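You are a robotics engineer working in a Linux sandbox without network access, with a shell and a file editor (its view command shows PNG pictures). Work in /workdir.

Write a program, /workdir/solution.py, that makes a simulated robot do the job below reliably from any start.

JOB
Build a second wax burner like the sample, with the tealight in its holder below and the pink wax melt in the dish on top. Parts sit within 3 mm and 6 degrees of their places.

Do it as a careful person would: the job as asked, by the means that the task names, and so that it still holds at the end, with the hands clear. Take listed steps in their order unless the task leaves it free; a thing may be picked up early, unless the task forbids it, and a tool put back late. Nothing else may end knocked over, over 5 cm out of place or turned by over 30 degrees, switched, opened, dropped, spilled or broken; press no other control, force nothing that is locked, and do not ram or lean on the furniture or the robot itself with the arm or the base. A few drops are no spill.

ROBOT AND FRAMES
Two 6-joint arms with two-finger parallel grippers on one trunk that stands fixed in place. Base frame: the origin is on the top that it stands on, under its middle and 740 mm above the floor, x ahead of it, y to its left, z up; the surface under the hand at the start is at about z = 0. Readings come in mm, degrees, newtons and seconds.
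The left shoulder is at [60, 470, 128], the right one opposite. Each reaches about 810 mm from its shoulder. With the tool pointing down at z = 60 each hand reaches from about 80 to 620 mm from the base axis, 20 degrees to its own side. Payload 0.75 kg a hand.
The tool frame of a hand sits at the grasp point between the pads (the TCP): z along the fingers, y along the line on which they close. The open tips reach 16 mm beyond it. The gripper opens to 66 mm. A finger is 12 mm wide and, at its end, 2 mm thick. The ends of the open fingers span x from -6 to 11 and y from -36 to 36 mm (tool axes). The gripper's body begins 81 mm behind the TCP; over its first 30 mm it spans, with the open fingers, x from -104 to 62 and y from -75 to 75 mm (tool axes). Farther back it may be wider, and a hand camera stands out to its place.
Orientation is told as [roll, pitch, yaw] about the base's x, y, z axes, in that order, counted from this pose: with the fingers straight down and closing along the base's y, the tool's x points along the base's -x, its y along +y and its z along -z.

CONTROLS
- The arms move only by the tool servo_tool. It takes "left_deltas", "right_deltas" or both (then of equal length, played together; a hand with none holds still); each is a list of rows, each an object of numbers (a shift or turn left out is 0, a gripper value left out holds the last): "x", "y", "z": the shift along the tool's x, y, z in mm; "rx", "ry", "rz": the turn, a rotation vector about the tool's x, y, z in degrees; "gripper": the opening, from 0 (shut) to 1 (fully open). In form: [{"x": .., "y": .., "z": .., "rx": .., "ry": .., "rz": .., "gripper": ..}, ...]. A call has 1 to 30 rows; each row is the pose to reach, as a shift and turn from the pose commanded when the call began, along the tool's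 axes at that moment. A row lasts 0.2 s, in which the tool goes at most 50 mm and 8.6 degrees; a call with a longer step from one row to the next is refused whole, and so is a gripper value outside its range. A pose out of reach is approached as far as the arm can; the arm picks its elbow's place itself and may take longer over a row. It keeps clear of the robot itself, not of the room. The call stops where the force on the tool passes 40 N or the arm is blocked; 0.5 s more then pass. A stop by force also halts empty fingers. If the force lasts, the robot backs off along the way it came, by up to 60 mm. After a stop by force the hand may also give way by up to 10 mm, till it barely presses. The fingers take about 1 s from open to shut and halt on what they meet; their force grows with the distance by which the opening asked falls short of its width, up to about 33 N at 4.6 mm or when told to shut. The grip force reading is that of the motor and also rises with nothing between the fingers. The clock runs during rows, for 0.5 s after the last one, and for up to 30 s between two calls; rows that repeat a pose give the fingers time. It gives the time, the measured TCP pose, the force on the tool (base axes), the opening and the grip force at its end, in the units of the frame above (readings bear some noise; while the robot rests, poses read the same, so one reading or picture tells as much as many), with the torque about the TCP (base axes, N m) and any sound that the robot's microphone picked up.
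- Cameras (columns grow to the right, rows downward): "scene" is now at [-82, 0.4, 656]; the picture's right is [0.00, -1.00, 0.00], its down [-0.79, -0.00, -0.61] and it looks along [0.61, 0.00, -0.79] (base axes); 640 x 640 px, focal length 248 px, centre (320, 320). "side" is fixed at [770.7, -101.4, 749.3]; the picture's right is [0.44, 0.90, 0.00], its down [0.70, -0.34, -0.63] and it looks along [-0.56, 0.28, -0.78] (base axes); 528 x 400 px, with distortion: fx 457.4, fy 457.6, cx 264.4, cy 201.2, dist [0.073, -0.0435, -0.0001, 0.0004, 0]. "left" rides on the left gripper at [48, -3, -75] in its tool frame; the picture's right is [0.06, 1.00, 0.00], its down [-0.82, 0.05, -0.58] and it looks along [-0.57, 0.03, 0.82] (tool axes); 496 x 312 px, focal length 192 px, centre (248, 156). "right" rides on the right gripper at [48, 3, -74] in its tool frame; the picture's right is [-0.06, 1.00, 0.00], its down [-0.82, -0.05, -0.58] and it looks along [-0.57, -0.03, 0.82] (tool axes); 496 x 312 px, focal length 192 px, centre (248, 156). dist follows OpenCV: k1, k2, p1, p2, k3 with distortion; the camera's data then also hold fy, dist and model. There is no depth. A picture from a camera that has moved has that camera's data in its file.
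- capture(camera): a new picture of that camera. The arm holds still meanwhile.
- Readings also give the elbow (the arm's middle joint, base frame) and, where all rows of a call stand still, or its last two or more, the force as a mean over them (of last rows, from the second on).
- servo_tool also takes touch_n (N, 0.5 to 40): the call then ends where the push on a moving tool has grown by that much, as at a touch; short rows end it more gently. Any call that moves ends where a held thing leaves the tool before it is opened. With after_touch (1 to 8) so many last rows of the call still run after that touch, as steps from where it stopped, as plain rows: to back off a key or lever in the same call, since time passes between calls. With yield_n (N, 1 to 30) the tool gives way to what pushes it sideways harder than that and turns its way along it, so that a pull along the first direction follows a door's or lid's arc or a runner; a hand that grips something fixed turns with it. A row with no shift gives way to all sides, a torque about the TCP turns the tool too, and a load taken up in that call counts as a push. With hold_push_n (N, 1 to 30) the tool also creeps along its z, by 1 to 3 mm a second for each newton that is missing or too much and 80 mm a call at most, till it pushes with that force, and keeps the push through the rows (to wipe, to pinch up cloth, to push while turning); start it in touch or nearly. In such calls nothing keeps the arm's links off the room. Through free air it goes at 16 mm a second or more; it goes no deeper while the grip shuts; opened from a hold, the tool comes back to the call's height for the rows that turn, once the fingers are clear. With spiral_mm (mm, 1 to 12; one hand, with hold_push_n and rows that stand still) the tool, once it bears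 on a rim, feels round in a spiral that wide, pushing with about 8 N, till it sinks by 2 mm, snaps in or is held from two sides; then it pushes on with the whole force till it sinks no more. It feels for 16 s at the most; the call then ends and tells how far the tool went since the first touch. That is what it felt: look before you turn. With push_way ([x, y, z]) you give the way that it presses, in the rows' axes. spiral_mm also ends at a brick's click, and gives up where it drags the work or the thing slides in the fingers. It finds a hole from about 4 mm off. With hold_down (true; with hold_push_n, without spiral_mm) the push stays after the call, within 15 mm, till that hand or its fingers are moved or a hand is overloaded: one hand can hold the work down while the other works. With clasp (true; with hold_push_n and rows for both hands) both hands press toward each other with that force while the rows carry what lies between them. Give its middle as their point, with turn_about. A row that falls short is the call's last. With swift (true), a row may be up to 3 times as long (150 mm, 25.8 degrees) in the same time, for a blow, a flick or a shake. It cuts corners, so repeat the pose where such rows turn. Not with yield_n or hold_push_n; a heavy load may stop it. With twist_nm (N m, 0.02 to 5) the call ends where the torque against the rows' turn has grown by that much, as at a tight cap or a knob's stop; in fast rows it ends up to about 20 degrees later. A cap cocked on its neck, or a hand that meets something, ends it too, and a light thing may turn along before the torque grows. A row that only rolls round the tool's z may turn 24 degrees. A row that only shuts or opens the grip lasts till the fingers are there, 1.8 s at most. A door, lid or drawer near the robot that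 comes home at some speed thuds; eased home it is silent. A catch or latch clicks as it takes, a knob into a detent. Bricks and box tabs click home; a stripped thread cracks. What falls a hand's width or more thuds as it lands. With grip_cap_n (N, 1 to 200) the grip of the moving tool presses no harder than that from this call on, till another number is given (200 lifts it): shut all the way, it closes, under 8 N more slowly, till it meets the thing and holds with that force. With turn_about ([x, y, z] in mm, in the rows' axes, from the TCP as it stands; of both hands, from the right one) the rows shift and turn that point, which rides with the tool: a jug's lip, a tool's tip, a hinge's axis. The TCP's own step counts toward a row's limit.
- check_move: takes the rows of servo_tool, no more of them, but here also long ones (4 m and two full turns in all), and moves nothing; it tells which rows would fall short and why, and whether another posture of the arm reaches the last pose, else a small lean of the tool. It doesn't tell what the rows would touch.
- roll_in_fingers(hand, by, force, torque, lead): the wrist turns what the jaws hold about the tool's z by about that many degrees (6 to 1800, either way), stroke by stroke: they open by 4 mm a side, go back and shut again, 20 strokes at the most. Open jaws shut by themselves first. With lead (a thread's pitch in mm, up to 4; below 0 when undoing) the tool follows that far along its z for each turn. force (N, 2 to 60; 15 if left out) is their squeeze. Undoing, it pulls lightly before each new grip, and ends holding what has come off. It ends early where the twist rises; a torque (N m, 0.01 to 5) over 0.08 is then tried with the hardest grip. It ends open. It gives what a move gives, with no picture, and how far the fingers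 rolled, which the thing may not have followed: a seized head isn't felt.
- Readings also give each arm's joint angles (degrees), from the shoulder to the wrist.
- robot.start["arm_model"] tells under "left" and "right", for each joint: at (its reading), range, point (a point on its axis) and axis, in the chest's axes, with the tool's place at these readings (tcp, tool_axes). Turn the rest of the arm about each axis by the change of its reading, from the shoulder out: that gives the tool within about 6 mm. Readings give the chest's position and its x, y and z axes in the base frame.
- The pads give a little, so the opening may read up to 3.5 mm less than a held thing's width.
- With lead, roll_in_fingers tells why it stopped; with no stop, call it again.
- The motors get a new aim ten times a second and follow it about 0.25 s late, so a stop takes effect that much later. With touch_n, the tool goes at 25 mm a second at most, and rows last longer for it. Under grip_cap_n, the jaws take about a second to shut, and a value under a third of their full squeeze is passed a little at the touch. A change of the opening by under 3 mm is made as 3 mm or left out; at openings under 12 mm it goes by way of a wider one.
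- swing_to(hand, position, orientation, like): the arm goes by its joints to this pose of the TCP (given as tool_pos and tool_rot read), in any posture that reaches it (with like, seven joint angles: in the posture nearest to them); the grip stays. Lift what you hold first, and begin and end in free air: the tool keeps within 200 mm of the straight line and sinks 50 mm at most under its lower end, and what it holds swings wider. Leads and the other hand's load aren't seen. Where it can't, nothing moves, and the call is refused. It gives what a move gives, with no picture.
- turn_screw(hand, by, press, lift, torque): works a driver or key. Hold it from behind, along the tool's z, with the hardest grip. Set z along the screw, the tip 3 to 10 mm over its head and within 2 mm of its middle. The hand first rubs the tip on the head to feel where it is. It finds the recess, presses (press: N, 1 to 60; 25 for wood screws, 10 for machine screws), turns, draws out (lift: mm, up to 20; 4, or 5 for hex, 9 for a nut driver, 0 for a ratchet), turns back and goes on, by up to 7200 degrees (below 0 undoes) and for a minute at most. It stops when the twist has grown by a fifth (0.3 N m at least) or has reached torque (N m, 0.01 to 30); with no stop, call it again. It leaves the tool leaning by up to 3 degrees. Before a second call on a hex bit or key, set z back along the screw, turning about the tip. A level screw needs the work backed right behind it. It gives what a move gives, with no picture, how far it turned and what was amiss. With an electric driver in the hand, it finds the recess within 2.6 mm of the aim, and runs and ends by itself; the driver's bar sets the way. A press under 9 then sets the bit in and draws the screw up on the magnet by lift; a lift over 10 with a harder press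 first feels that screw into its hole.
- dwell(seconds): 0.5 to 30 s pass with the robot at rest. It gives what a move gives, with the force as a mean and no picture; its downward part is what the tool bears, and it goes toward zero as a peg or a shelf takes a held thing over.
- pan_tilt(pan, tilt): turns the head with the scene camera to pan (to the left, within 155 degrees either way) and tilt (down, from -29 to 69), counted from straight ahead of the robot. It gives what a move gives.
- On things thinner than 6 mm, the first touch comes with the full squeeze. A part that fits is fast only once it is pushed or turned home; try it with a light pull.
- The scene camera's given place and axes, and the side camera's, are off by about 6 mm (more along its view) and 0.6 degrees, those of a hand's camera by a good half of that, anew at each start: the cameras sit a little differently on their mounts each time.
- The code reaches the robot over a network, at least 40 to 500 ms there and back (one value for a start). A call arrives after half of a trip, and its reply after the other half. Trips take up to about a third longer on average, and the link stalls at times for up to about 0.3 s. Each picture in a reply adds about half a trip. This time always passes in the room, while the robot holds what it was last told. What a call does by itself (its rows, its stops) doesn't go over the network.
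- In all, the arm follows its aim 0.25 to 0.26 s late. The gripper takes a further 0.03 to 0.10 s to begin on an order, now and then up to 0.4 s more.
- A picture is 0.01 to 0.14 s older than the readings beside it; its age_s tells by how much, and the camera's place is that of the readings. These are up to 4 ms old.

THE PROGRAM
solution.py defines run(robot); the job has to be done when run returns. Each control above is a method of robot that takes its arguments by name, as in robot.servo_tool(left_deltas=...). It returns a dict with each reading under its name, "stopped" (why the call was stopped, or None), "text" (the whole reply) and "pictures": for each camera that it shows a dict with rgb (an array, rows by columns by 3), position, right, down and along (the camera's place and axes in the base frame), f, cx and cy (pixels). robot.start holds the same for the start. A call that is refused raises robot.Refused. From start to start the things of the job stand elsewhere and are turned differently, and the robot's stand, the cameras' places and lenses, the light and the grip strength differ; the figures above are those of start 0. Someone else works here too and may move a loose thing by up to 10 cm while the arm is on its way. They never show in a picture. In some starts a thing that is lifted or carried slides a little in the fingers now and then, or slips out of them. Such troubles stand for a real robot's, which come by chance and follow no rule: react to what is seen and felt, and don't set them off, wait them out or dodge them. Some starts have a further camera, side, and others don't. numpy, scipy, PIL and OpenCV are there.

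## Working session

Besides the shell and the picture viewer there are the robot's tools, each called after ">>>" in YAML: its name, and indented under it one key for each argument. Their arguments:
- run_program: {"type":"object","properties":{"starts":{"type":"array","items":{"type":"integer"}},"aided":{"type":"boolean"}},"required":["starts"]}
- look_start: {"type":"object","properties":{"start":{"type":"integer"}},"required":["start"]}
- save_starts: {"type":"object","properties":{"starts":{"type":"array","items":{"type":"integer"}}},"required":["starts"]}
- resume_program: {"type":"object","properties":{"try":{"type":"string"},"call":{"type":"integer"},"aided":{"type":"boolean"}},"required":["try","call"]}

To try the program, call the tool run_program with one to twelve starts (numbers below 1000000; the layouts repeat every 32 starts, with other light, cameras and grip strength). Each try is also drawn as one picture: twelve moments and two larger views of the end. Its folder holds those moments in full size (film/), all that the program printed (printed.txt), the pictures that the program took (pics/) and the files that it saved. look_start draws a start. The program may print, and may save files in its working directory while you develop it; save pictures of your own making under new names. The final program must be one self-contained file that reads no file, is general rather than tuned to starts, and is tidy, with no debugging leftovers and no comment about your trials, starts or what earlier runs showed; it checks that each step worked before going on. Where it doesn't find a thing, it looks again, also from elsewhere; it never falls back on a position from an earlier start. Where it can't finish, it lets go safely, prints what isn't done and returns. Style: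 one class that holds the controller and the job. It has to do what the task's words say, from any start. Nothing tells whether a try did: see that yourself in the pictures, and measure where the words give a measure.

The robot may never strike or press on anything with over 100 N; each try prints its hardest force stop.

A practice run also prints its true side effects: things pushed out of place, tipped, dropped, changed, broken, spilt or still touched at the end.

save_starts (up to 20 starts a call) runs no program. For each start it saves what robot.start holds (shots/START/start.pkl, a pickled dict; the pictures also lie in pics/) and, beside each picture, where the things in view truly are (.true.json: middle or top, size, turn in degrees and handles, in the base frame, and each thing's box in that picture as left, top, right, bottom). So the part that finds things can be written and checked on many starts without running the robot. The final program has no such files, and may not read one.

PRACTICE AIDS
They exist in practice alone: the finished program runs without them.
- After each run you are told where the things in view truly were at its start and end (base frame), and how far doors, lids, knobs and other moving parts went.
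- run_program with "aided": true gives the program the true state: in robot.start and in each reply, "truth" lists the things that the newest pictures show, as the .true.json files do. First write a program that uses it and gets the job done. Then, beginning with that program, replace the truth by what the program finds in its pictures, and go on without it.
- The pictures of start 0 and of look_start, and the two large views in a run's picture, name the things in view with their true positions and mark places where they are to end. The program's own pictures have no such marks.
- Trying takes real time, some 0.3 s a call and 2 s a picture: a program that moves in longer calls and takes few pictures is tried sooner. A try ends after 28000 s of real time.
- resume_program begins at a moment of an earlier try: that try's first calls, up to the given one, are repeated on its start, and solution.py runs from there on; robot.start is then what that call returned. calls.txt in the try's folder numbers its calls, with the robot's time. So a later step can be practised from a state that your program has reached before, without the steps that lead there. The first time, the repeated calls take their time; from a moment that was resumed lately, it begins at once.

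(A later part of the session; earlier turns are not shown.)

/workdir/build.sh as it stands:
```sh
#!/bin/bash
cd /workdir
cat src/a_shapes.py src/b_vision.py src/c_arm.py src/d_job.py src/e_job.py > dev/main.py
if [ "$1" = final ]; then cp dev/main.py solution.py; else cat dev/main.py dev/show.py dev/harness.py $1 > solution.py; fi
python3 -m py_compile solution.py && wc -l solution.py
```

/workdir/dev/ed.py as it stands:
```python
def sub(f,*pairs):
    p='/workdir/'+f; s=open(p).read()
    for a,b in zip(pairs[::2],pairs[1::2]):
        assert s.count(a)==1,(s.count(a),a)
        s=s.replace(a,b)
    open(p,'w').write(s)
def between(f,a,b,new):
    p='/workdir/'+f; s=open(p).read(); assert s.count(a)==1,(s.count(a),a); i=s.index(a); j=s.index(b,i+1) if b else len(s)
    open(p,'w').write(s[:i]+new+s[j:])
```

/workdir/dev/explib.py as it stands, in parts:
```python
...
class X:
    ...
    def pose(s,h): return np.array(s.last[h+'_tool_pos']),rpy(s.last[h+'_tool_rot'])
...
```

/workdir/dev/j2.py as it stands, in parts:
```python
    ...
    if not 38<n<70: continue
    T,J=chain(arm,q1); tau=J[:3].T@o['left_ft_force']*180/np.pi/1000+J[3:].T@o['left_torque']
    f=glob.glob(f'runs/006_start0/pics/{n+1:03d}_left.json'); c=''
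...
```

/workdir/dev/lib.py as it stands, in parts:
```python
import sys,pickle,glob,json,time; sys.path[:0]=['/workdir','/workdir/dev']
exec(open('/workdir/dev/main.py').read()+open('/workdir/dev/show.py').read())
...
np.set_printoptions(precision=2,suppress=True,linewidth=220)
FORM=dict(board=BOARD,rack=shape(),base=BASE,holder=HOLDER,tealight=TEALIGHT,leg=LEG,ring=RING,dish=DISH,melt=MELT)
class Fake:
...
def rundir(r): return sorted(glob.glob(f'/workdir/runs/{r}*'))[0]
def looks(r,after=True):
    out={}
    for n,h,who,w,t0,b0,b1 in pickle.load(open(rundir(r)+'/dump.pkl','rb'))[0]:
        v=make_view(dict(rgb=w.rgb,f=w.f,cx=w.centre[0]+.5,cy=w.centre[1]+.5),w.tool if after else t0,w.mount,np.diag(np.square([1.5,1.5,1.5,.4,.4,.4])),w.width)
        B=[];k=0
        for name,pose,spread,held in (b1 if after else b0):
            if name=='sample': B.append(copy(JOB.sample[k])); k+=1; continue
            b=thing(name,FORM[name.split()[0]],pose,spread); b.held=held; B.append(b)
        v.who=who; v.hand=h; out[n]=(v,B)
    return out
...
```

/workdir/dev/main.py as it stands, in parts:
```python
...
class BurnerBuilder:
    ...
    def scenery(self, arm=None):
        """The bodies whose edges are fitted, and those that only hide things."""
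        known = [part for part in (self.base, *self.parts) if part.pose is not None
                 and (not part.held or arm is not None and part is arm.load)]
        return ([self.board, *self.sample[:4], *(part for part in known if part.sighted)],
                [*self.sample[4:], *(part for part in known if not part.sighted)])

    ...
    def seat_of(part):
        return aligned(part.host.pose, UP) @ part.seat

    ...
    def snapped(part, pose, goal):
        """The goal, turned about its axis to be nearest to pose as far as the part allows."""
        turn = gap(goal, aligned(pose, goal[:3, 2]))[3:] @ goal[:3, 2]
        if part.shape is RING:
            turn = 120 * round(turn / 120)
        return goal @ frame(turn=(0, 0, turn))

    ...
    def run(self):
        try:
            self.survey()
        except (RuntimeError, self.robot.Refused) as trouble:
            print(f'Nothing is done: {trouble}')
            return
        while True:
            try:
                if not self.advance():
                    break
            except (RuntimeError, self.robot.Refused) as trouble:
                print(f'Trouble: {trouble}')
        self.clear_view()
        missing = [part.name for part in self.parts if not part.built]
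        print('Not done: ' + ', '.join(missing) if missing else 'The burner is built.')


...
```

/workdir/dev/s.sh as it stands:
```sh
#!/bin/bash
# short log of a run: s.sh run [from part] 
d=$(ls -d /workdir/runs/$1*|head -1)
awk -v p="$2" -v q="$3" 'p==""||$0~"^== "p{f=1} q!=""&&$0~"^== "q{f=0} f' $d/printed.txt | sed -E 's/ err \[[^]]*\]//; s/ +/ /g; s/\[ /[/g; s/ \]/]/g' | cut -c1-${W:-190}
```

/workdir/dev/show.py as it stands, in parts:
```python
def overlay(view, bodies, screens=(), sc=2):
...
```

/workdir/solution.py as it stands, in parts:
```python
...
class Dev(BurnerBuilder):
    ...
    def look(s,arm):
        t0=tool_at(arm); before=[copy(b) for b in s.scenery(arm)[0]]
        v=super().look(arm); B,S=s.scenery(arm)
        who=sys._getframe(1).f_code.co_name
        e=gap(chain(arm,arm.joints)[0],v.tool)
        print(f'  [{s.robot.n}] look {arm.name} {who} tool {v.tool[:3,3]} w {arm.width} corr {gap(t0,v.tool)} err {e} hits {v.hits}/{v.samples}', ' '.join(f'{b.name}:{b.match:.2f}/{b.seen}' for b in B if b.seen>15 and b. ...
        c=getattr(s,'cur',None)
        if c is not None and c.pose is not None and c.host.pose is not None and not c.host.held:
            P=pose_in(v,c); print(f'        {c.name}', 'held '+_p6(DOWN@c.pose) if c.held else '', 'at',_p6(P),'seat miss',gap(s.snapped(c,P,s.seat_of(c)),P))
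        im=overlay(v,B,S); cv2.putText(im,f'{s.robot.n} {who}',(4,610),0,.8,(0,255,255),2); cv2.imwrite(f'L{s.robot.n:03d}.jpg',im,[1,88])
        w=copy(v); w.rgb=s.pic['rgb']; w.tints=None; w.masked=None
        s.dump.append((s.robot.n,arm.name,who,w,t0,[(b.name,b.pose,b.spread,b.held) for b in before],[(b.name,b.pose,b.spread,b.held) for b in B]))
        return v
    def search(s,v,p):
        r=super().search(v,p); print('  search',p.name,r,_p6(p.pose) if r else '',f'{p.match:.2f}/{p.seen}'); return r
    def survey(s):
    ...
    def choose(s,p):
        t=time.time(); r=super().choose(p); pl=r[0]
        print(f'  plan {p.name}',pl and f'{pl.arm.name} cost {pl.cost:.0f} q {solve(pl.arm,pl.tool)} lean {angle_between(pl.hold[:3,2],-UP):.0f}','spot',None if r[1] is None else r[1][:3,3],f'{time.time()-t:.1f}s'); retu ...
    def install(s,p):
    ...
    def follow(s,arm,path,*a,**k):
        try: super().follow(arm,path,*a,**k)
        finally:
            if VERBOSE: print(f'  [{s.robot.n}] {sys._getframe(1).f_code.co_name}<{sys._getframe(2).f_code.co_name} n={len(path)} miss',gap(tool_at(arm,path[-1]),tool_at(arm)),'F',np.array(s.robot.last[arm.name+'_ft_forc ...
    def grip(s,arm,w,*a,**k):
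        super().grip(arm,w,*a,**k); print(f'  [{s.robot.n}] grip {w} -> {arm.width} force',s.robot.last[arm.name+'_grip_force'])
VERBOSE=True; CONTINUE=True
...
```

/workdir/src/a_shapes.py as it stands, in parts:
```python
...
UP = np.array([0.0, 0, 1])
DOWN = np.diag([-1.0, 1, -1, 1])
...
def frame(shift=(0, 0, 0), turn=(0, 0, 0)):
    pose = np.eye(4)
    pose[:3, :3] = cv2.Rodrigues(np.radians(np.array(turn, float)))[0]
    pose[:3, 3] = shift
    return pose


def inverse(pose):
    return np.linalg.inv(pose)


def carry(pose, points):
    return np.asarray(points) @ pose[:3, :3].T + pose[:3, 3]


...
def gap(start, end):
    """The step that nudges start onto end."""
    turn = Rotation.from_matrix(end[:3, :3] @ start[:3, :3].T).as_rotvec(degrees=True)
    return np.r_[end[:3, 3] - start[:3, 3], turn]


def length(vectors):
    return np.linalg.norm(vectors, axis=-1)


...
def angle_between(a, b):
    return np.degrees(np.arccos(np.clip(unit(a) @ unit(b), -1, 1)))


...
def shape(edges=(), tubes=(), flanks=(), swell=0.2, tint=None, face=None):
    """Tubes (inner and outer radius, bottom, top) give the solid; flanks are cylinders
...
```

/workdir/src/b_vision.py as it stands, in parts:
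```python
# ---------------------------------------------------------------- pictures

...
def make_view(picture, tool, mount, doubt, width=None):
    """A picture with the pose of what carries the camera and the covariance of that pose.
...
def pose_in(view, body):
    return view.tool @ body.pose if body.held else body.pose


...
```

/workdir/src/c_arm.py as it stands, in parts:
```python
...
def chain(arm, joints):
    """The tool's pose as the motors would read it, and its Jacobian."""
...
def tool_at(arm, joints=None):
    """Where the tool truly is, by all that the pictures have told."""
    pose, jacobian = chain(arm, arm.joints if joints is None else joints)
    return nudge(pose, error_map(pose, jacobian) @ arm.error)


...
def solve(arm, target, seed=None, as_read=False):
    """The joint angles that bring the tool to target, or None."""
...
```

```bash
cd /workdir && cat > dev/harness.py <<'EOF'

import pickle, time, traceback, sys, builtins
np.set_printoptions(precision=1,suppress=True,linewidth=220)
_LOG=[]; _NOTES=[]
def print(*a):
    s=' '.join(str(x) for x in a); _LOG.append(s)
    if s.startswith(('Trouble','Not','The burner','Traceback')): _NOTES.append(f'[{_R[0].n}]'+s.replace('Trouble: ',''))
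_R=[None]
def _p6(T):
    z=T[:3,2]; return f'{T[:3,3]} ax({np.degrees(np.arcsin(np.clip(z[0],-1,1))):.1f},{np.degrees(np.arcsin(np.clip(z[1],-1,1))):.1f}) yaw {np.degrees(np.arctan2(T[1,0],T[0,0])):.1f}'
class _Rob:
    def __init__(s,r): s.r=r; s.start=r.start; s.Refused=r.Refused; s.n=0; s.last=r.start; s.log=[]; s.truth=None; _R[0]=s; s.first=r.start.get('truth')
    def __getattr__(s,k):
        def f(**a):
            try: o=getattr(s.r,k)(**a)
            finally: s.n+=1
            if k!='capture': s.last=o
            else: s.truth=o.get('truth')
            if o.get('stopped') or 'heard' in o.get('text','') or 'sound' in o.get('text',''): print('   !!',s.n,o.get('stopped'),[l for l in o['text'].split('\n') if 'heard' in l or 'sound' in l])
            s.log.append((k,a,{x:y for x,y in o.items() if x!='pictures'}))
            return o
        return f
_TN={'holder':'tealight holder','tealight':'white tealight','leg':'brass leg','ring':'burner ring','dish':'melt dish','melt':'pink wax melt','base':'burner base'}
class Dev(BurnerBuilder):
    def __init__(s,robot):
        s.dump=[]; s.cur=None; s.K=None; super().__init__(_Rob(robot))
    def tr(s,name,near=None):
        T=s.robot.truth
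        if not T: return None
        for t in T:
            if t['name']=='teal kit board': s.K=inverse(frame((*t['centre'][:2],0),(0,0,t['yaw'])))
        if s.K is None: return None
        c=[(carry(s.K,t['centre']),t.get('tilt')) for t in T if t['name']==_TN[name.split()[0]]]
        return min(c,key=lambda x:length(x[0]-near) if near is not None else 0) if c else None
    def picture(s,c):
        s.pic=super().picture(c); return s.pic
    def look(s,arm,*a,**k):
        t0=tool_at(arm); before=[copy(b) for b in s.scenery(arm)[0]]
        v=super().look(arm,*a,**k); B,S=s.scenery(arm)
        who=sys._getframe(1).f_code.co_name
        e=gap(chain(arm,arm.joints)[0],v.tool)
        print(f'  [{s.robot.n}] look {arm.name} {who} tool {v.tool[:3,3]} w {arm.width} corr {gap(t0,v.tool)} err {e} hits {v.hits}/{v.samples}', ' '.join(f'{b.name}:{b.match:.2f}/{b.seen}' for b in B if b.seen>15 and b.name not in('sample','board','rack')))
        c=s.cur
        if c is not None and c.pose is not None and c.host is not None and c.host.pose is not None and not c.host.held and (not c.held or c is arm.load):
            P=pose_in(v,c); mid=carry(P,(0,0,{'tealight':11.5}.get(c.name,c.shape.height/2))); t=s.tr(c.name,mid); b=s.tr('base')
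            print(f'        {c.name}', 'held '+_p6(DOWN@c.pose) if c.held else '', 'at',_p6(P),'seat miss',gap(s.snapped(c,P,s.seat_of(c)),P),'' if t is None else f'TRUE-est {t[0]-mid} tilt {t[1]}'+(f' base {b[0]-carry(s.base.pose,(0,0,9))}' if b else ''))
        im=overlay(v,B,S); cv2.putText(im,f'{s.robot.n} {who}',(4,610),0,.8,(0,255,255),2); cv2.imwrite(f'L{s.robot.n:03d}.jpg',im,[1,85])
        w=copy(v); w.rgb=None; w.tints=None; w.masked=None
        s.dump.append((s.robot.n,arm.name,who,w,t0,[(b.name,b.pose,b.spread,b.held,b.built) for b in before],[(b.name,b.pose,b.spread,b.held,b.built) for b in B]))
        return v
    def search(s,v,p,*a,**k):
        r=super().search(v,p,*a,**k); t=s.tr(p.name,p.pose[:3,3] if r else None)
        print('  search',p.name,r,_p6(p.pose) if r else '',f'{p.match:.2f}/{p.seen}','' if t is None else f'TRUE {t[0]} tilt {t[1]}'); return r
    def survey(s):
        super().survey(); print('kit',_p6(inverse(s.room)))
    def calibrate(s,arm):
        print('== calibrate',arm.name,s.robot.n); super().calibrate(arm); print('  mount',arm.name,arm.mount[:3,3])
    def choose(s,p):
        t=time.time(); pl=super().choose(p)
        print(f'  plan {p.name}',pl.cost<np.inf and f'{pl.arm.name} cost {pl.cost:.0f} q {solve(pl.arm,pl.tool)} lean {angle_between(pl.hold[:3,2],-UP):.0f}','spot',None if pl.spot is None else pl.spot[:3,3],f'{time.time()-t:.1f}s'); return pl
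    def head(s,what,p):
        s.cur=p; print(f'== {p.name} {what}',s.robot.n,s.robot.last['time'])
    def pick(s,plan,p): s.head('pick',p); super().pick(plan,p)
    def put(s,arm): s.head('put',arm.load); super().put(arm)
    def sight(s,p): s.head('sight',p); super().sight(p)
    def find(s,p): s.head('find',p); super().find(p)
    def judge(s,arm,p,*a,**k):
        r=super().judge(arm,p,*a,**k); print('  judged',p.name,'built' if p.built else 'loose'); return r
    def follow(s,arm,path,*a,**k):
        try: super().follow(arm,path,*a,**k)
        finally:
            if VERBOSE: print(f'  [{s.robot.n}] {sys._getframe(1).f_code.co_name}<{sys._getframe(2).f_code.co_name} n={len(path)} miss',gap(tool_at(arm,path[-1]),tool_at(arm)),'F',np.array(s.robot.last[arm.name+'_ft_force']),'w',arm.width)
    def grip(s,arm,w,*a,**k):
        super().grip(arm,w,*a,**k); print(f'  [{s.robot.n}] grip {w:.0f} -> {arm.width} force',s.robot.last[arm.name+'_grip_force'])
    def advance(s):
        if s.robot.n>MAXCALLS: raise KeyboardInterrupt('too long')
        return super().advance()
VERBOSE=True; MAXCALLS=520
def run(robot):
    d=Dev(robot); t=time.process_time()
    try: d.run()
    except BaseException: print(traceback.format_exc())
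    print('calls',d.robot.n,'time',d.robot.last['time'],'cpu',round(time.process_time()-t))
    open('log.txt','w').write('\n'.join(_LOG)+'\n')
    pickle.dump((d.dump,d.robot.log,d.room),open('dump.pkl','wb'))
    builtins.print((' | '.join(_NOTES))[-700:],_LOG[-1])
EOF
python3 - <<'EOF'
import sys; sys.path.insert(0,'/workdir/dev')
from ed import *
sub('dev/s.sh','$d/printed.txt','$d/log.txt')
sub('dev/lib.py',"""        v=make_view(dict(rgb=w.rgb,""","""        if w.rgb is None: w.rgb=cv2.imread(glob.glob(rundir(r)+f'/pics/{n:03d}_{h}.png')[0])[...,::-1]
        v=make_view(dict(rgb=w.rgb,""","for name,pose,spread,held in (b1 if after else b0):","for name,pose,spread,held,*bl in (b1 if after else b0):","b.held=held; B.append(b)","b.held=held; b.built=bool(bl and bl[0]); B.append(b)")
EOF
./build.sh; ls runs/010_start0/pics | sed -n 9,16p; grep -n "look" runs/010_start0/printed.txt | head -3 | cut -c1-80
```

```text
1477 solution.py
007_scene.json
007_scene.png
011_left.json
011_left.png
013_left.json
013_left.png
014_left.json
014_left.png
16:  [11] look left introduce tool [  4.7  37.6 191.2] w 66.0 corr [ 6.6 -1.2  2
20:  [13] look left sight tool [-61.4 -64.2 134.4] w 66.0 corr [ 0.1  0.2 -0.  -
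25:  [15] look left pick tool [-59.7 -65.3  72.8] w 66.0 corr [ 0.1 -0.7 -0.8  0
```

>>> run_program:
  starts: [0,1,2,3,4,5]
  aided: true

```text
start 0: the program ran to its end; ended at 395 s after 254 calls; force stops 0; side effects: none; picture: runs/011_start0/film.png
truly, at the start (base frame, mm): burner base middle [368.0, 184.0, 18.0], turned 86.0 degrees; brass leg middle [448.0, 291.0, 65.0], turned 86.0 degrees; brass leg middle [398.0, 294.0, 65.0], turned 86.0 degrees; brass leg middle [348.0, 297.0, 65.0], turned 86.0 degrees; tealight holder middle [465.0, 120.0, 18.0], turned 86.0 degrees; white tealight middle [377.0, -91.0, 21.0], turned 53.0 degrees; burner ring middle [363.0, 42.0, 23.0], turned 86.0 degrees; melt dish middle [251.0, -108.0, 13.0], turned -75.0 degrees; pink wax melt middle [452.0, -67.0, 18.0], turned -41.0 degrees; sample burner middle [380.0, 412.0, 70.0], turned 86.0 degrees; teal kit board middle [406.0, 182.0, 15.0], turned 86.0 degrees
truly, at the end (base frame, mm): burner base middle [370.0, 183.0, 18.0], turned 86.0 degrees; brass leg middle [393.0, 218.0, 67.0], turned 56.0 degrees; brass leg middle [388.0, 145.0, 67.0], turned 70.0 degrees; brass leg middle [328.0, 186.0, 67.0], turned 176.0 degrees; tealight holder middle [369.0, 183.0, 31.0], turned 87.0 degrees; white tealight middle [369.0, 182.0, 38.0], turned 83.0 degrees; burner ring middle [369.0, 183.0, 112.0], turned 86.0 degrees; melt dish middle [369.0, 184.0, 118.0], turned -42.0 degrees; pink wax melt middle [369.0, 184.0, 118.0], turned 56.0 degrees; sample burner middle [380.0, 412.0, 70.0], turned 86.0 degrees; purple t-shirt middle [334.0, -502.0, 33.0], its own corners (two of the hem, then the upper outer ends) [[361.0, -458.0,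 35.0], [370.0, -481.0, 1.0], [328.0, -542.0, 1.0], [310.0, -385.0, 11.0]], the middle of its top edge [272.0, -495.0, 2.0], 18% lying open; teal kit board middle [406.0, 182.0, 15.0], turned 86.0 degrees; red tape gun middle [196.0, 729.0, 29.0], turned 100.0 degrees
[254]The burner is built. calls 254 time 394.9 cpu 16

start 1: the program ran to its end; ended at 274 s after 155 calls; force stops 0; side effects: none; picture: runs/011_start1/film.png
truly, at the start (base frame, mm): burner base middle [365.0, 172.0, 18.0], turned 81.0 degrees; brass leg middle [455.0, 270.0, 65.0], turned 81.0 degrees; brass leg middle [406.0, 278.0, 65.0], turned 81.0 degrees; brass leg middle [356.0, 287.0, 65.0], turned 81.0 degrees; tealight holder middle [454.0, 98.0, 18.0], turned 81.0 degrees; white tealight middle [451.0, -109.0, 21.0], turned -117.0 degrees; burner ring middle [345.0, 31.0, 23.0], turned 81.0 degrees; melt dish middle [270.0, -105.0, 22.0], turned -86.0 degrees; pink wax melt middle [388.0, -103.0, 18.0], turned -123.0 degrees; sample burner middle [399.0, 397.0, 70.0], turned 81.0 degrees; teal kit board middle [402.0, 166.0, 15.0], turned 81.0 degrees
truly, at the end (base frame, mm): burner base middle [365.0, 172.0, 18.0], turned 81.0 degrees; brass leg middle [392.0, 204.0, 67.0], turned 95.0 degrees; brass leg middle [379.0, 132.0, 67.0], turned 81.0 degrees; brass leg middle [324.0, 178.0, 67.0], turned -175.0 degrees; tealight holder middle [365.0, 171.0, 31.0], turned 81.0 degrees; white tealight middle [451.0, -109.0, 21.0], turned -117.0 degrees; burner ring middle [345.0, 31.0, 23.0], turned 81.0 degrees; melt dish middle [270.0, -105.0, 22.0], turned -86.0 degrees; pink wax melt middle [388.0, -103.0, 18.0], turned -123.0 degrees; purple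 t-shirt middle [334.0, -502.0, 33.0], its own corners (two of the hem, then the upper outer ends) [[361.0, -458.0, 35.0], [370.0, -481.0, 1.0], [328.0, -542.0, 1.0], [310.0, -385.0, 11.0]], the middle of its top edge [272.0, -495.0, 2.0], 18% lying open; sample burner middle [399.0, 397.0, 70.0], turned 81.0 degrees; red tape gun middle [196.0, 729.0, 29.0], turned 100.0 degrees; teal kit board middle [402.0, 166.0, 15.0], turned 81.0 degrees
[24]the holder slipped out of the fingers | [76]the holder was not found | [155]Not done: holder, tealight, ring, dish, melt calls 155 time 274.1 cpu 15

start 2: the program ran to its end; ended at 283 s after 147 calls; force stops 0; side effects: none; picture: runs/011_start2/film.png
truly, at the start (base frame, mm): burner base middle [347.0, 170.0, 18.0], turned 90.0 degrees; brass leg middle [420.0, 282.0, 65.0], turned 90.0 degrees; brass leg middle [370.0, 282.0, 65.0], turned 90.0 degrees; brass leg middle [320.0, 282.0, 65.0], turned 90.0 degrees; tealight holder middle [447.0, 112.0, 18.0], turned 90.0 degrees; white tealight middle [509.0, -67.0, 16.0], turned 90.0 degrees; burner ring middle [350.0, 28.0, 23.0], turned 90.0 degrees; melt dish middle [312.0, -139.0, 20.0], turned -135.0 degrees; pink wax melt middle [427.0, -139.0, 15.0], turned -87.0 degrees; sample burner middle [345.0, 398.0, 70.0], turned 90.0 degrees; teal kit board middle [385.0, 170.0, 15.0], turned 90.0 degrees
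truly, at the end (base frame, mm): burner base middle [347.0, 170.0, 18.0], turned 90.0 degrees; brass leg middle [369.0, 206.0, 67.0], turned 59.0 degrees; brass leg middle [368.0, 133.0, 67.0], turned 74.0 degrees; brass leg middle [306.0, 170.0, 67.0], turned 179.0 degrees; tealight holder middle [347.0, 170.0, 31.0], turned 87.0 degrees; white tealight middle [509.0, -67.0, 16.0], turned 90.0 degrees; burner ring middle [350.0, 28.0, 23.0], turned 90.0 degrees; melt dish middle [312.0, -139.0, 20.0], turned -135.0 degrees; pink wax melt middle [427.0, -139.0, 15.0], turned -87.0 degrees; sample burner middle [345.0, 398.0, 70.0], turned 90.0 degrees; purple t-shirt middle [334.0, -502.0, 33.0], its own corners (two of the hem, then the upper outer ends) [[361.0, -458.0, 35.0], [370.0, -481.0, 1.0], [328.0, -542.0, 1.0], [310.0, -385.0, 11.0]], the middle of its top edge [272.0, -495.0, 2.0], 18% lying open; red tape gun middle [196.0, 729.0, 29.0], turned 100.0 degrees; teal kit board middle [385.0, 170.0, 15.0], turned 90.0 degrees; brown shipping carton left top flap middle [330.0, 860.0, 9.0], turned to 0.0 degrees (shut 90.0, open 0.0)
truly, parts that move: brown shipping carton left top flap turns from 90 (shut) to 0 (open) degrees: 0 at the start, 0 to 0 on the way, 0 at the end
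[27]the holder slipped out of the fingers | [79]the holder was not found | [147]Not done: holder, tealight, ring, dish, melt calls 147 time 282.9 cpu 16

start 3: the program ran to its end; ended at 431 s after 239 calls; force stops 0; side effects: none; picture: runs/011_start3/film.png
truly, at the start (base frame, mm): burner base middle [348.0, 211.0, 18.0], turned 85.0 degrees; brass leg middle [431.0, 316.0, 65.0], turned 85.0 degrees; brass leg middle [382.0, 321.0, 65.0], turned 85.0 degrees; brass leg middle [332.0, 325.0, 65.0], turned 85.0 degrees; tealight holder middle [443.0, 144.0, 18.0], turned 85.0 degrees; white tealight middle [449.0, -94.0, 21.0], turned 57.0 degrees; burner ring middle [338.0, 70.0, 23.0], turned 85.0 degrees; melt dish middle [286.0, -65.0, 22.0], turned 119.0 degrees; pink wax melt middle [481.0, 34.0, 16.0], turned -135.0 degrees; purple t-shirt middle [335.0, -502.0, 33.0], its own corners (two of the hem, then the upper outer ends) [[361.0, -458.0, 35.0], [370.0, -481.0, 1.0], [328.0, -542.0, 1.0], [310.0, -385.0, 11.0]], the middle of its top edge [272.0, -495.0, 2.0], 18% lying open; sample burner middle [368.0, 439.0, 70.0], turned 85.0 degrees; teal kit board middle [386.0, 208.0, 15.0], turned 85.0 degrees; red tape gun middle [196.0, 729.0, 29.0], turned 100.0 degrees
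truly, at the end (base frame, mm): burner base middle [349.0, 211.0, 18.0], turned 84.0 degrees; brass leg middle [373.0, 245.0, 67.0], turned 99.0 degrees; brass leg middle [366.0, 173.0, 67.0], turned 85.0 degrees; brass leg middle [307.0, 215.0, 67.0], turned 173.0 degrees; tealight holder middle [349.0, 211.0, 31.0], turned 83.0 degrees; white tealight middle [349.0, 211.0, 38.0], turned 83.0 degrees; burner ring middle [349.0, 211.0, 112.0], turned 84.0 degrees; melt dish middle [348.0, 212.0, 118.0], turned 119.0 degrees; pink wax melt middle [348.0, 212.0, 118.0], turned -4.0 degrees; sample burner middle [368.0, 439.0, 70.0], turned 85.0 degrees; purple t-shirt middle [335.0, -502.0, 33.0], its own corners (two of the hem, then the upper outer ends) [[361.0, -458.0, 35.0], [370.0, -481.0, 1.0], [328.0, -542.0, 1.0], [310.0, -385.0, 11.0]], the middle of its top edge [272.0, -495.0, 2.0], 18% lying open; teal kit board middle [386.0, 208.0, 15.0], turned 85.0 degrees; red tape gun middle [196.0, 729.0, 29.0], turned 100.0 degrees
[239]The burner is built. calls 239 time 430.8 cpu 15

start 4: the program ran to its end; ended at 437 s after 253 calls; force stops 0; side effects: none; picture: runs/011_start4/film.png
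truly, at the start (base frame, mm): burner base middle [369.0, 185.0, 18.0], turned 87.0 degrees; brass leg middle [448.0, 293.0, 65.0], turned 87.0 degrees; brass leg middle [398.0, 295.0, 65.0], turned 87.0 degrees; brass leg middle [348.0, 298.0, 65.0], turned 87.0 degrees; tealight holder middle [466.0, 122.0, 18.0], turned 87.0 degrees; white tealight middle [518.0, 27.0, 17.0], turned 77.0 degrees; burner ring middle [365.0, 43.0, 23.0], turned 87.0 degrees; melt dish middle [300.0, -134.0, 18.0], turned 76.0 degrees; pink wax melt middle [245.0, 23.0, 9.0], turned -97.0 degrees; sample burner middle [379.0, 412.0, 70.0], turned 87.0 degrees; teal kit board middle [407.0, 183.0, 15.0], turned 87.0 degrees
truly, at the end (base frame, mm): burner base middle [365.0, 190.0, 18.0], turned 88.0 degrees; brass leg middle [387.0, 225.0, 67.0], turned 56.0 degrees; brass leg middle [385.0, 153.0, 67.0], turned 74.0 degrees; brass leg middle [323.0, 191.0, 67.0], turned 177.0 degrees; tealight holder middle [365.0, 190.0, 31.0], turned 86.0 degrees; white tealight middle [365.0, 190.0, 38.0], turned -168.0 degrees; burner ring middle [365.0, 190.0, 112.0], turned 88.0 degrees; melt dish middle [364.0, 189.0, 118.0], turned 93.0 degrees; pink wax melt middle [364.0, 190.0, 118.0], turned -63.0 degrees; sample burner middle [379.0, 412.0, 70.0], turned 87.0 degrees; purple t-shirt middle [335.0, -502.0, 33.0], its own corners (two of the hem, then the upper outer ends) [[361.0, -458.0, 35.0], [370.0, -481.0, 1.0], [328.0, -542.0, 1.0], [310.0, -385.0, 11.0]], the middle of its top edge [272.0, -495.0, 2.0], 18% lying open; teal kit board middle [407.0, 183.0, 15.0], turned 87.0 degrees; red tape gun middle [196.0, 729.0, 29.0], turned 100.0 degrees
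[253]The burner is built. calls 253 time 437.2 cpu 15

start 5: the program ran to its end; ended at 462 s after 291 calls; force stops 0; side effects: none; picture: runs/011_start5/film.png
truly, at the start (base frame, mm): burner base middle [359.0, 241.0, 18.0], turned 84.0 degrees; brass leg middle [444.0, 344.0, 65.0], turned 84.0 degrees; brass leg middle [394.0, 350.0, 65.0], turned 84.0 degrees; brass leg middle [345.0, 355.0, 65.0], turned 84.0 degrees; tealight holder middle [453.0, 172.0, 18.0], turned 84.0 degrees; white tealight middle [420.0, -84.0, 16.0], turned -126.0 degrees; burner ring middle [347.0, 99.0, 23.0], turned 84.0 degrees; melt dish middle [256.0, 4.0, 20.0], turned 78.0 degrees; pink wax melt middle [492.0, 44.0, 15.0], turned -177.0 degrees; sample burner middle [382.0, 468.0, 70.0], turned 84.0 degrees; teal kit board middle [397.0, 237.0, 15.0], turned 84.0 degrees; red tape gun middle [196.0, 729.0, 29.0], turned 100.0 degrees
truly, at the end (base frame, mm): burner base middle [360.0, 241.0, 18.0], turned 84.0 degrees; brass leg middle [385.0, 274.0, 67.0], turned 83.0 degrees; brass leg middle [377.0, 202.0, 67.0], turned 84.0 degrees; brass leg middle [318.0, 245.0, 67.0], turned -173.0 degrees; tealight holder middle [360.0, 240.0, 31.0], turned 99.0 degrees; white tealight middle [390.0, -123.0, 12.0], turned -113.0 degrees; burner ring middle [347.0, 99.0, 23.0], turned 84.0 degrees; melt dish middle [256.0, 4.0, 19.0], turned 78.0 degrees; pink wax melt middle [492.0, 44.0, 15.0], turned -177.0 degrees; sample burner middle [382.0, 468.0, 70.0], turned 84.0 degrees; purple t-shirt middle [334.0, -502.0, 33.0], its own corners (two of the hem, then the upper outer ends) [[361.0, -458.0, 35.0], [370.0, -481.0, 1.0], [328.0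, -542.0, 1.0], [310.0, -385.0, 11.0]], the middle of its top edge [272.0, -495.0, 2.0], 18% lying open; teal kit board middle [397.0, 237.0, 15.0], turned 84.0 degrees; red tape gun middle [196.0, 729.0, 29.0], turned 100.0 degrees
[50]the left arm does not reach | [65]the fingers missed the tealight | [76]the fingers missed the tealight | [88]the fingers missed the tealight | [99]the fingers missed the tealight | [112]the fingers missed the tealight | [123]the fingers missed the tealight | [135]the fingers missed the tealight | [144]the fingers missed the tealight | [155]the fingers missed the tealight | [167]the fingers missed the tealight | [176]the fingers missed the tealight | [188]the fingers missed the tealight | [198]the fingers missed the tealight | [209]the fingers missed the tealight | [291]Not done: tealight, ring, dish, melt calls 291 time 461.9 cpu 27
```

```bash
cd /workdir && W=230 dev/s.sh 011_start1 | sed -n 1,60p; echo; W=230 dev/s.sh 011_start2 | sed -n 28,50p
```

```text
 [1] survey<survey n=2 miss [-0.3 -0.2 0. -0.1 0.1 0.] F [0.8 -0.7 -0.8] w 66.0
 [2] pass_over<park n=11 miss [-1. -0.1 -0.2 -0.5 -0.1 -0.1] F [-1. 0.2 -0.2] w 66.0
 [3] survey<survey n=3 miss [-1.1 -1.4 1.2 -0.1 -0. 0.] F [-3.5 -6.1 -3.4] w 66.0
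 [4] pass_over<park n=21 miss [1.1 -1.6 -2.4 1. -0.1 -0.1] F [2.2 -0.6 0.5] w 66.0
 search dish True [-288.2 86.9 9.] ax(-0.0,-0.0) yaw -0.0 0.98/120 TRUE [-288.3 88. 22.] tilt 0
 search holder True [-58. -61.9 9.] ax(-0.0,0.0) yaw -0.0 1.00/92 TRUE [-59. -62. 18.] tilt 0
 search melt True [-267.4 -30.2 9.] ax(0.0,0.0) yaw -0.0 0.97/75 TRUE [-267.9 -28.3 18.] tilt 0
 search tealight True [-263.5 -93.9 9.] ax(0.0,0.0) yaw -0.0 0.99/85 TRUE [-263.9 -91.4 21.] tilt 0
kit [398. 166.5 0.] ax(-0.0,0.0) yaw 80.1
== holder sight 5 12.2
== calibrate left 5
 [6] pass_over<travel n=16 miss [-1.2 -0.3 -3.3 0. -0.9 0.] F [-0.4 0.1 -1.] w 66.0
 [7] grip 30 -> 29.9 force 0.1
 [9] grip 66 -> 66.0 force 0.1
 [11] look left calibrate tool [-1.4 40.1 187.8] w 66.0 corr [-0.4 2.1 0.8 -2.3 -1.8 0.4] hits 672/686 base:1.00/182 leg 2:0.89/90 leg 3:0.96/91 ring:1.00/90
 holder at [-58. -61.9 9.] ax(-0.0,0.0) yaw -0.0 seat miss [-58.2 -99.9 -13. -0. -0. 0.] TRUE-est [-1. -0.1 0.] tilt 0 base [-0. -0.5 -0.]
 mount left [48. -2.4 -73.8]
 [12] pass_over<travel n=6 miss [-0.4 -0.2 -0.7 0.5 -0.1 0.1] F [-1.5 2.2 -1.2] w 66.0
 [13] look left inspect tool [-44.7 -32.9 124.3] w 66.0 corr [-1.8 2.3 0.1 0.3 0.2 0.] hits 210/221 base:0.94/16 ring:0.92/122
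 holder at [-58. -61.9 9.] ax(-0.0,0.0) yaw -0.0 seat miss [-58.2 -99.9 -13. -0. -0. 0.] TRUE-est [-1. -0.1 0.] tilt 0 base [-0. -0.5 -0.]
 search holder True [-57.5 -62.1 9.] ax(0.0,0.0) yaw 0.0 1.00/90 TRUE [-59. -62. 18.] tilt 0
 plan holder left cost 2 q [42.1 44.8 58.2 2.6 77.8 1.6] lean 0 spot None 0.0s
== holder pick 13 25.2
 [14] pass_over<travel n=4 miss [-0.8 -1.5 2.2 -0.2 0.1 -0.2] F [-2.2 2.2 -0.4] w 66.0
 [15] look left pick tool [-60.4 -67.8 76.4] w 66.0 corr [-0.3 -1.2 -1.8 -0.2 0.1 -0.2] hits 210/217 holder:1.00/82 ring:0.91/74
 holder at [-57.7 -62.2 9.] ax(0.0,0.0) yaw 0.0 seat miss [-57.8 -100.2 -13. -0. 0. 0.] TRUE-est [-1.4 0.2 -0.] tilt 0 base [-0. -0.5 -0.]
 [16] line<settle n=3 miss [0.8 -0.4 0.1 0. -0.1 0.] F [-3.3 4.1 0.3] w 66.0
 [17] look left pick tool [-58.9 -65.7 53.9] w 66.0 corr [-0.3 -0.1 -0.3 -0.2 0. -0.1] hits 184/189 holder:0.99/82 ring:0.93/55
 holder at [-57.7 -62.1 9.] ax(0.0,0.0) yaw -0.0 seat miss [-57.9 -100.1 -13. -0. 0. 0.] TRUE-est [-1.3 0.1 -0.] tilt 0 base [-0. -0.5 -0.]
 [18] line<settle n=3 miss [0.9 0.9 -1.6 0.2 -0.2 0.] F [-2.1 2.7 -0.3] w 66.0
 [19] line<settle n=2 miss [-0.4 -0.9 0.8 -0.2 0.1 0.] F [0.7 -0.1 -0.3] w 66.0
 [20] look left pick tool [-60. -66. 33.6] w 66.0 corr [-0.1 -0.1 -0.1 0.1 -0. 0.1] hits 151/154 holder:0.98/84 ring:0.96/26
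 holder at [-57.8 -62. 9.] ax(0.0,0.0) yaw -0.0 seat miss [-57.9 -100. -13. -0. 0. 0.] TRUE-est [-1.3 0. -0.] tilt 0 base [-0. -0.5 -0.]
 [21] grip 0 -> 46.9 force 25.1
 [22] line<pick n=6 miss [0.5 1.3 -6.7 0.5 -0.3 0.1] F [0.7 0.2 -2.4] w 46.9
 [23] look left check_load tool [-59.3 -64.9 51.7] w 46.9 corr [0.1 0.4 -0.2 -0.2 0. -0.1] hits 162/173 holder:0.89/84 ring:0.96/54
 holder held [-5.1 -0.2 -24.9] ax(-1.1,0.3) yaw 119.9 at [-56.8 -60.4 26.9] ax(0.6,0.8) yaw -0.0 seat miss [-56.9 -98.4 4.9 -0.8 0.6 0.] TRUE-est [-0.5 -0.5 0.1] tilt 1 base [-0. -0.5 -0.]
== holder put 23 38.7
 !! 24 stopped in row 10 (left hand): the held thing left the tool; the commanded pose is now the measured one []
 [24] pass_over<travel n=9 miss [0.1 1.2 2. -0.4 0.1 0.3] F [0.2 1. 1.9] w 12.1
Trouble: the holder slipped out of the fingers
== holder find 24 41.7
 [25] pass_over<travel n=7 miss [-0.2 -1.2 -2.9 0.6 -0.3 -0.1] F [-0.6 0.7 -0.7] w 66.0
 [26] look left inspect tool [2.7 37.3 198.4] w 66.0 corr [2.6 -0.6 1.3 0.3 -0.2 0.1] hits 705/734 base:0.90/182 leg 2:0.90/90 leg 3:1.00/91 ring:0.99/105
 search holder False 0.89/84 TRUE [-0.8 37.3 31.] tilt 0
 [27] pass_over<park n=16 miss [-0.9 1.3 -0.7 -0.7 0.2 -0.3] F [0.5 -0.2 -0.7] w 66.0
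 search holder False 0.89/84 TRUE [-0.8 37.3 31.] tilt 0
 search holder False 0.89/84 TRUE [-0.8 37.3 31.] tilt 0
 search holder False 0.89/84 TRUE [-0.8 37.3 31.] tilt 0
 [34] pass_over<travel n=18 miss [-2.8 -0.6 0.2 -0.2 -0.1 0.5] F [-0.1 -0.5 0.8] w 66.0
 [35] look left inspect tool [-33.7 0.5 200.1] w 66.0 corr [-0.9 1.1 -0. -0.1 -0. 0.] hits 549/576 base:0.86/113 leg 3:0.91/91 ring:0.98/174
 search holder False 0.89/84 TRUE [-0.8 37.3 31.] tilt 0
 [36] pass_over<travel n=7 miss [2.4 -0.4 -1.8 0.2 -0.4 -0.1] F [-0.7 -1. -0.6] w 66.0
 [37] look left inspect tool [-25.7 128.1 197.7] w 66.0 corr [1.9 -1.5 -0.5 0.1 -0. 0.1] hits 795/818 base:0.95/144 leg 1:0.91/92 leg 2:0.97/90 leg 3:1.00/28 ring:0.98/174
 search holder False 0.89/84 TRUE [-0.8 37.3 31.] tilt 0
 [38] pass_over<travel n=10 miss [-3.4 1.7 0.8 0.1 0.2 0.] F [-1.5 0.8 -0.8] w 66.0
 [39] look left inspect tool [95.6 1.4 201.6] w 66.0 corr [-1. -0.3 0.8 -0. -0. -0.] hits 703/724 base:0.95/169 leg 1:0.96/23 leg 2:0.94/86 leg 3:1.00/90 ring:0.94/93
 search holder False 0.89/84 TRUE [-0.8 37.3 31.] tilt 0
 [40] pass_over<travel n=7 miss [-0.4 -1.1 -1. -0.3 0.4 0.] F [1.7 -1. 1.3] w 66.0
 [41] look left inspect tool [101.7 127.4 198.2] w 66.0 corr [2.1 -1.5 -0.9 0.1 -0. 0.2] hits 958/987 base:0.94/170 leg 1:0.98/91 leg 2:0.99/76 leg 3:0.98/59 ring:0.98/49

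 [17] line<settle n=2 miss [0.8 0.1 -3.5 0.2 -0.2 0.] F [-0.3 -0.3 -0.7] w 66.1
 [18] line<settle n=2 miss [-0. -0.4 -1.2 0.1 -0.1 0.] F [0.6 -0.6 -1.2] w 66.1
 [19] look left pick tool [-60.1 -65.7 52.5] w 66.1 corr [-0.3 -0.6 -0.3 0. 0.2 -0.1] hits 221/227 holder:1.00/83 ring:0.95/60
 holder at [-57.2 -62.2 9.] ax(0.0,0.0) yaw -0.0 seat miss [-58.2 -100.6 -13. -0. 0. -0.] TRUE-est [-0.8 0.2 -0.] tilt 0 base [-0.9 -0.4 -0.]
 [20] line<settle n=3 miss [0.9 -0.8 1. 0. -0.2 -0.1] F [-1.3 1.5 -0.9] w 66.1
 [21] line<settle n=2 miss [-0.1 -1.4 0.4 -0.2 0.1 -0.] F [2.6 -2.1 -0.8] w 66.1
 [22] line<settle n=2 miss [-0. 0.5 -0.4 0.1 -0. 0.1] F [-0.9 0.8 -1.3] w 66.1
 [23] look left pick tool [-60.2 -64.3 32.] w 66.1 corr [-0.5 -0. -0.6 -0.2 -0.1 -0.1] hits 186/196 holder:0.94/83 ring:0.89/37
 holder at [-57.6 -62.2 9.] ax(0.0,0.0) yaw 0.0 seat miss [-58.5 -100.6 -13. -0. 0. -0.] TRUE-est [-0.4 0.2 -0.] tilt 0 base [-0.9 -0.4 -0.]
 [24] grip 0 -> 45.5 force 28.0
 [25] line<pick n=6 miss [0.6 0.6 -5.2 0.5 -0.5 -0.] F [-0.6 -0.3 -2.5] w 45.5
 [26] look left check_load tool [-59.5 -63.2 52.4] w 45.5 corr [0.2 0.2 0.5 -0.1 0.2 -0.] hits 179/189 holder:0.93/83 ring:0.94/63
 holder held [-2.9 -0.1 -23.5] ax(-1.0,0.1) yaw 135.0 at [-57.4 -60.9 28.9] ax(0.5,0.3) yaw -0.1 seat miss [-58.3 -99.3 6.9 -0.3 0.5 -0.] TRUE-est [-0.7 -0.1 0.1] tilt 1 base [-0.9 -0.4 -0.]
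== holder put 26 46.0
 !! 27 stopped in row 10 (left hand): the held thing left the tool; the commanded pose is now the measured one []
 [27] pass_over<travel n=10 miss [1. 0.2 4.1 -0.3 0. 0.2] F [0.6 0.3 1.3] w 11.5
Trouble: the holder slipped out of the fingers
== holder find 27 49.2
 [28] pass_over<travel n=7 miss [-0.7 -0.3 -2.8 0.3 -0.2 0.] F [1.9 -1.7 -0.2] w 66.1
 [29] look left inspect tool [0.7 41. 197.6] w 66.1 corr [-0.5 2.9 0.4 -0.1 -0.1 0.1] hits 738/769 base:0.93/182 leg 1:1.00/22 leg 2:0.91/91 leg 3:0.91/90 ring:0.99/107
 search holder False 0.93/83 TRUE [-1. 35. 34.] tilt 7
 [30] pass_over<park n=17 miss [-2.7 1.7 2.3 -0.8 0.6 -0.3] F [-0.1 -0.1 -0.7] w 66.1
 search holder False 0.93/83 TRUE [-1. 35. 34.] tilt 7
```

```bash
cd /workdir && W=230 dev/s.sh 011_start5 tealight | sed -n 1,75p
```

```text
== tealight sight 37 52.5
== calibrate right 37
 [38] pass_over<park n=17 miss [-3.4 0.8 2. -0.5 0.6 -0.7] F [0.1 -0.3 -0.5] w 65.9
 [39] pass_over<travel n=23 miss [0.3 8.1 2.7 -1.4 0.5 0.1] F [-1.9 -3.5 -2.1] w 65.9
 [40] grip 30 -> 30.0 force 0.0
 [42] grip 66 -> 65.9 force 0.1
 [44] look right calibrate tool [-309.2 150.3 194.2] w 65.9 corr [-11.6 14.6 1.3 -1.7 -0.9 0.7] hits 1067/1138 base:0.92/149 holder:1.00/79 leg 1:0.95/92 leg 2:0.96/92 leg 3:0.97/92 ring:1.00/192
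 tealight at [-318.1 -61.6 0.] ax(-0.0,-0.0) yaw -0.0 seat miss [-318. -99.2 -26. 0. -0. 0.] TRUE-est [1.3 5.2 4.5] tilt 17 base [-0.3 -0.4 0.]
 mount right [49.4 2.4 -74.1]
 [45] pass_over<travel n=12 miss [4.3 0.4 -2.2 0.6 -0.4 0.1] F [1.3 1.5 -0.2] w 65.9
 [46] look right inspect tool [-312.6 -64.7 116.2] w 65.9 corr [1.3 -3.5 -1.6 0.3 -0.1 0.1] hits 309/325 ring:1.00/18 melt:0.95/75
 tealight at [-318.1 -61.6 0.] ax(-0.0,-0.0) yaw -0.0 seat miss [-318. -99.2 -26. 0. -0. 0.] TRUE-est [1.3 5.2 4.5] tilt 17 base [-0.3 -0.4 0.]
 search tealight True [-316.7 -58.3 0.] ax(-0.0,0.0) yaw 0.7 1.00/70 TRUE [-316.8 -56.4 16.] tilt 17
 plan tealight left cost 62 q [49. 58.3 38.4 29.4 64.2 -52.2] lean 32 spot None 0.8s
== tealight pick 46 70.5
 [47] pass_over<park n=22 miss [-3.5 1.6 -1.7 -0.3 -0.8 0.1] F [-0.1 -1. 1.] w 65.9
 [49] pass_over<travel n=30 miss [2.3 -3.3 -10.7 0.1 -1.3 0.3] F [3.2 -2.6 -0.7] w 58.1
 [50] look left pick tool [-303.3 -63.6 45.] w 58.1 corr [-13.5 -2.3 -5.2 0.1 -0.4 0.1] hits 98/142 tealight:0.52/83
 tealight at [-316.7 -58.3 0.] ax(-0.0,0.0) yaw 0.7 seat miss [-316.5 -96. -26. -0. -0. -0.] TRUE-est [-0.2 1.9 4.5] tilt 17 base [-0.3 -0.4 0.]
 search tealight True [-311.5 -58.3 6.3] ax(-19.3,-0.1) yaw -0.4 0.96/76 TRUE [-316.8 -56.4 16.] tilt 17
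Trouble: the left arm does not reach
 plan tealight left cost 69 q [52.9 53.7 41.9 12.3 63.8 -30.9] lean 42 spot None 1.9s
== tealight pick 50 85.2
 [51] pass_over<travel n=5 miss [1.6 1.8 -6.7 0.2 -0.4 -0.5] F [2.6 -3.3 0.1] w 58.1
 [52] look left pick tool [-300.5 -48.3 62.9] w 58.1 corr [-1.3 0.2 -0. -0.3 0.5 0.2] hits 116/144 tealight:0.99/84
 tealight at [-312.6 -54.6 6.] ax(-18.3,-0.1) yaw -0.4 seat miss [-312.4 -92.2 -20. 0.1 -18.3 0.] TRUE-est [-0.6 -1.8 -0.9] tilt 17 base [-0.3 -0.4 0.]
 [53] line<settle n=3 miss [-1.4 -0.5 6.6 -0.2 0.5 0.] F [2.2 -3.2 0.2] w 58.1
 [54] line<settle n=2 miss [0.8 0.4 0.5 0.2 -0.2 0.1] F [-1.5 2.1 -1.4] w 58.1
 [55] look left pick tool [-308.4 -49.7 49.8] w 58.1 corr [-0.1 0.2 0.2 -0.1 0. -0.1] hits 112/140 tealight:0.98/84
 tealight at [-312.7 -54.5 5.9] ax(-18.2,-0.2) yaw -0.4 seat miss [-312.6 -92.2 -20.1 0.2 -18.2 0.] TRUE-est [-0.5 -1.9 -0.9] tilt 17 base [-0.3 -0.4 0.]
 [56] line<settle n=3 miss [0.7 0.4 4.2 -0.2 0.3 -0.] F [-2. 2.9 -0.5] w 58.1
 [57] line<settle n=2 miss [1.4 -0.2 2.8 -0. -0.2 0.3] F [-3.9 5.1 0.5] w 58.1
 [58] line<settle n=2 miss [0.1 0.2 -3.7 0.2 -0.1 -0.1] F [2.5 -4.4 0.2] w 58.1
 [59] look left pick tool [-314.9 -56.4 31.] w 58.1 corr [1. -3.3 2. -0. -0.5 -0.1] hits 132/135 tealight:0.96/84
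 tealight at [-312.5 -58.1 6.2] ax(-19.0,-0.3) yaw -0.4 seat miss [-312.3 -95.7 -19.8 0.3 -19. 0.] TRUE-est [-0.6 1.7 -1.1] tilt 17 base [-0.3 -0.4 0.]
 [60] line<settle n=2 miss [-0.3 -0.2 3.2 -0.1 0. -0.2] F [0.6 -1.2 1.1] w 58.1
 [61] line<settle n=2 miss [0.4 1. -1.5 0.3 -0.1 0.1] F [-0.4 2.9 -0.2] w 58.1
 [62] line<settle n=2 miss [-0.2 -0.1 1.9 0.1 -0.1 -0.] F [-3.8 2.8 -0.1] w 58.1
 [63] grip 0 -> 0.4 force 0.1
 [64] grip 58 -> 58.1 force 0.1
 [65] line<pick n=5 miss [-0. 0.1 -4.6 0.3 -0.3 -0.1] F [2.9 -3.4 -0.8] w 58.1
Trouble: the fingers missed the tealight
 plan tealight left cost 68 q [53. 53.4 42.9 12.9 63.3 -31.] lean 42 spot None 1.8s
== tealight pick 65 111.1
 [66] pass_over<travel n=2 miss [0.6 1.1 -3.3 0.2 -0.3 -0.] F [-1.7 2.6 -1.5] w 58.1
 [67] look left pick tool [-300.8 -49.2 65.8] w 58.1 corr [-0.1 0.1 -0.5 -0. -0.1 0.1] hits 143/146 tealight:0.96/84
 tealight at [-314.2 -58.9 5.9] ax(-18.2,-0.1) yaw -0.4 seat miss [-314.1 -96.5 -20.1 0.1 -18.2 0.] TRUE-est [-1. 2.3 -0.9] tilt 16 base [-0.3 -0.4 0.]
 [68] line<settle n=3 miss [-0.5 -1.5 4.8 -0.6 0.4 -0.] F [1.6 -1.8 0.7] w 58.1
 [69] line<settle n=2 miss [1.1 -0.5 2.8 -0.1 -0.1 0.2] F [-1.4 2. -0.1] w 58.1
 [70] line<settle n=2 miss [-0.2 -1.4 0.5 -0.1 0.2 0.3] F [2.2 -2.4 -0.3] w 58.1
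 [71] look left pick tool [-311.2 -55.8 49.3] w 58.1 corr [-0.4 0.1 -0.2 -0.1 -0.1 0.] hits 134/137 tealight:0.96/84
 tealight at [-314.4 -59.2 5.9] ax(-18.1,0.1) yaw -0.3 seat miss [-314.3 -96.8 -20.1 -0.1 -18.1 0.] TRUE-est [-0.9 2.5 -0.8] tilt 16 base [-0.3 -0.4 0.]
 [72] line<settle n=3 miss [-0.2 -0.6 1.1 0. 0.1 0.2] F [3.7 -3.6 0.6] w 58.1
 [73] look left pick tool [-317.8 -58.7 33.6] w 58.1 corr [0. -0.3 -0.2 -0.1 -0.1 0.1] hits 129/134 tealight:0.94/84
 tealight at [-314.3 -59.2 5.9] ax(-18.2,-0.0) yaw -0.3 seat miss [-314.2 -96.9 -20.1 0. -18.2 0.] TRUE-est [-0.9 2.6 -0.9] tilt 16 base [-0.3 -0.4 0.]
 [74] grip 0 -> 0.0 force 24.9
 [75] grip 58 -> 57.7 force 0.0
 [76] line<pick n=5 miss [-0.3 2. -3.8 0.4 -0.3 -0.2] F [-1.5 1.6 -1.4] w 57.7
Trouble: the fingers missed the tealight
 plan tealight left cost 67 q [52.8 52.8 44.1 13.9 61.8 -31.8] lean 42 spot None 1.7s
== tealight pick 76 129.2
 [77] pass_over<travel n=2 miss [0.2 -1.5 -1.6 -0.2 0. 0.] F [0.8 -1.5 -1.4] w 57.7
 [78] look left pick tool [-302.2 -52.3 67.6] w 57.7 corr [-0.2 0.3 0.1 0.1 -0.1 -0.] hits 128/140 tealight:0.85/82
 tealight at [-315.4 -54.3 0.] ax(0.0,-0.0) yaw -0.2 seat miss [-315.3 -91.9 -26. 0. 0. 0.] TRUE-est [-5.8 1.4 0.5] tilt 0 base [-0.3 -0.4 0.]
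 [79] line<settle n=6 miss [2.6 -2.6 -0.4 -0.2 -0. 0.5] F [2.3 -3.2 -1.] w 57.7
 [80] line<settle n=2 miss [-0.7 1.2 1.9 0.1 -0. -0.2] F [-1. -0.5 -0.4] w 57.7
 [81] line<settle n=2 miss [0.8 0.1 -0.2 0.1 -0.2 0.3] F [-0.6 0.1 -0.3] w 57.7
 [82] look left pick tool [-299.4 -46.4 40.] w 57.7 corr [-1.7 3.4 0.3 0.1 0.5 0.4] hits 138/153 tealight:0.82/84
 tealight at [-320.2 -55.6 0.] ax(-0.0,-0.0) yaw -0.2 seat miss [-320. -93.2 -26. 0. 0. 0.] TRUE-est [-1.1 2.7 0.5] tilt 0 base [-0.3 -0.4 0.]
 [83] line<settle n=3 miss [-0.4 2.6 1.1 0.1 -0.1 -0.2] F [-1.4 2.5 -0.2] w 57.7
 [84] line<settle n=2 miss [-0.8 -0.6 0.4 -0.1 0.3 0.] F [2.5 -3. -0.4] w 57.7
 [85] look left pick tool [-314.7 -54.8 27.] w 57.7 corr [1. 0. 0.2 -0.1 0. 0.2] hits 122/142 tealight:0.76/84
 tealight at [-321.6 -55.8 0.] ax(0.0,-0.0) yaw -0.2 seat miss [-321.4 -93.4 -26. 0. 0. 0.] TRUE-est [0.3 2.9 0.5] tilt 0 base [-0.3 -0.4 0.]
 [86] grip 0 -> 0.0 force 0.0
 [87] grip 58 -> 58.1 force 0.1
```

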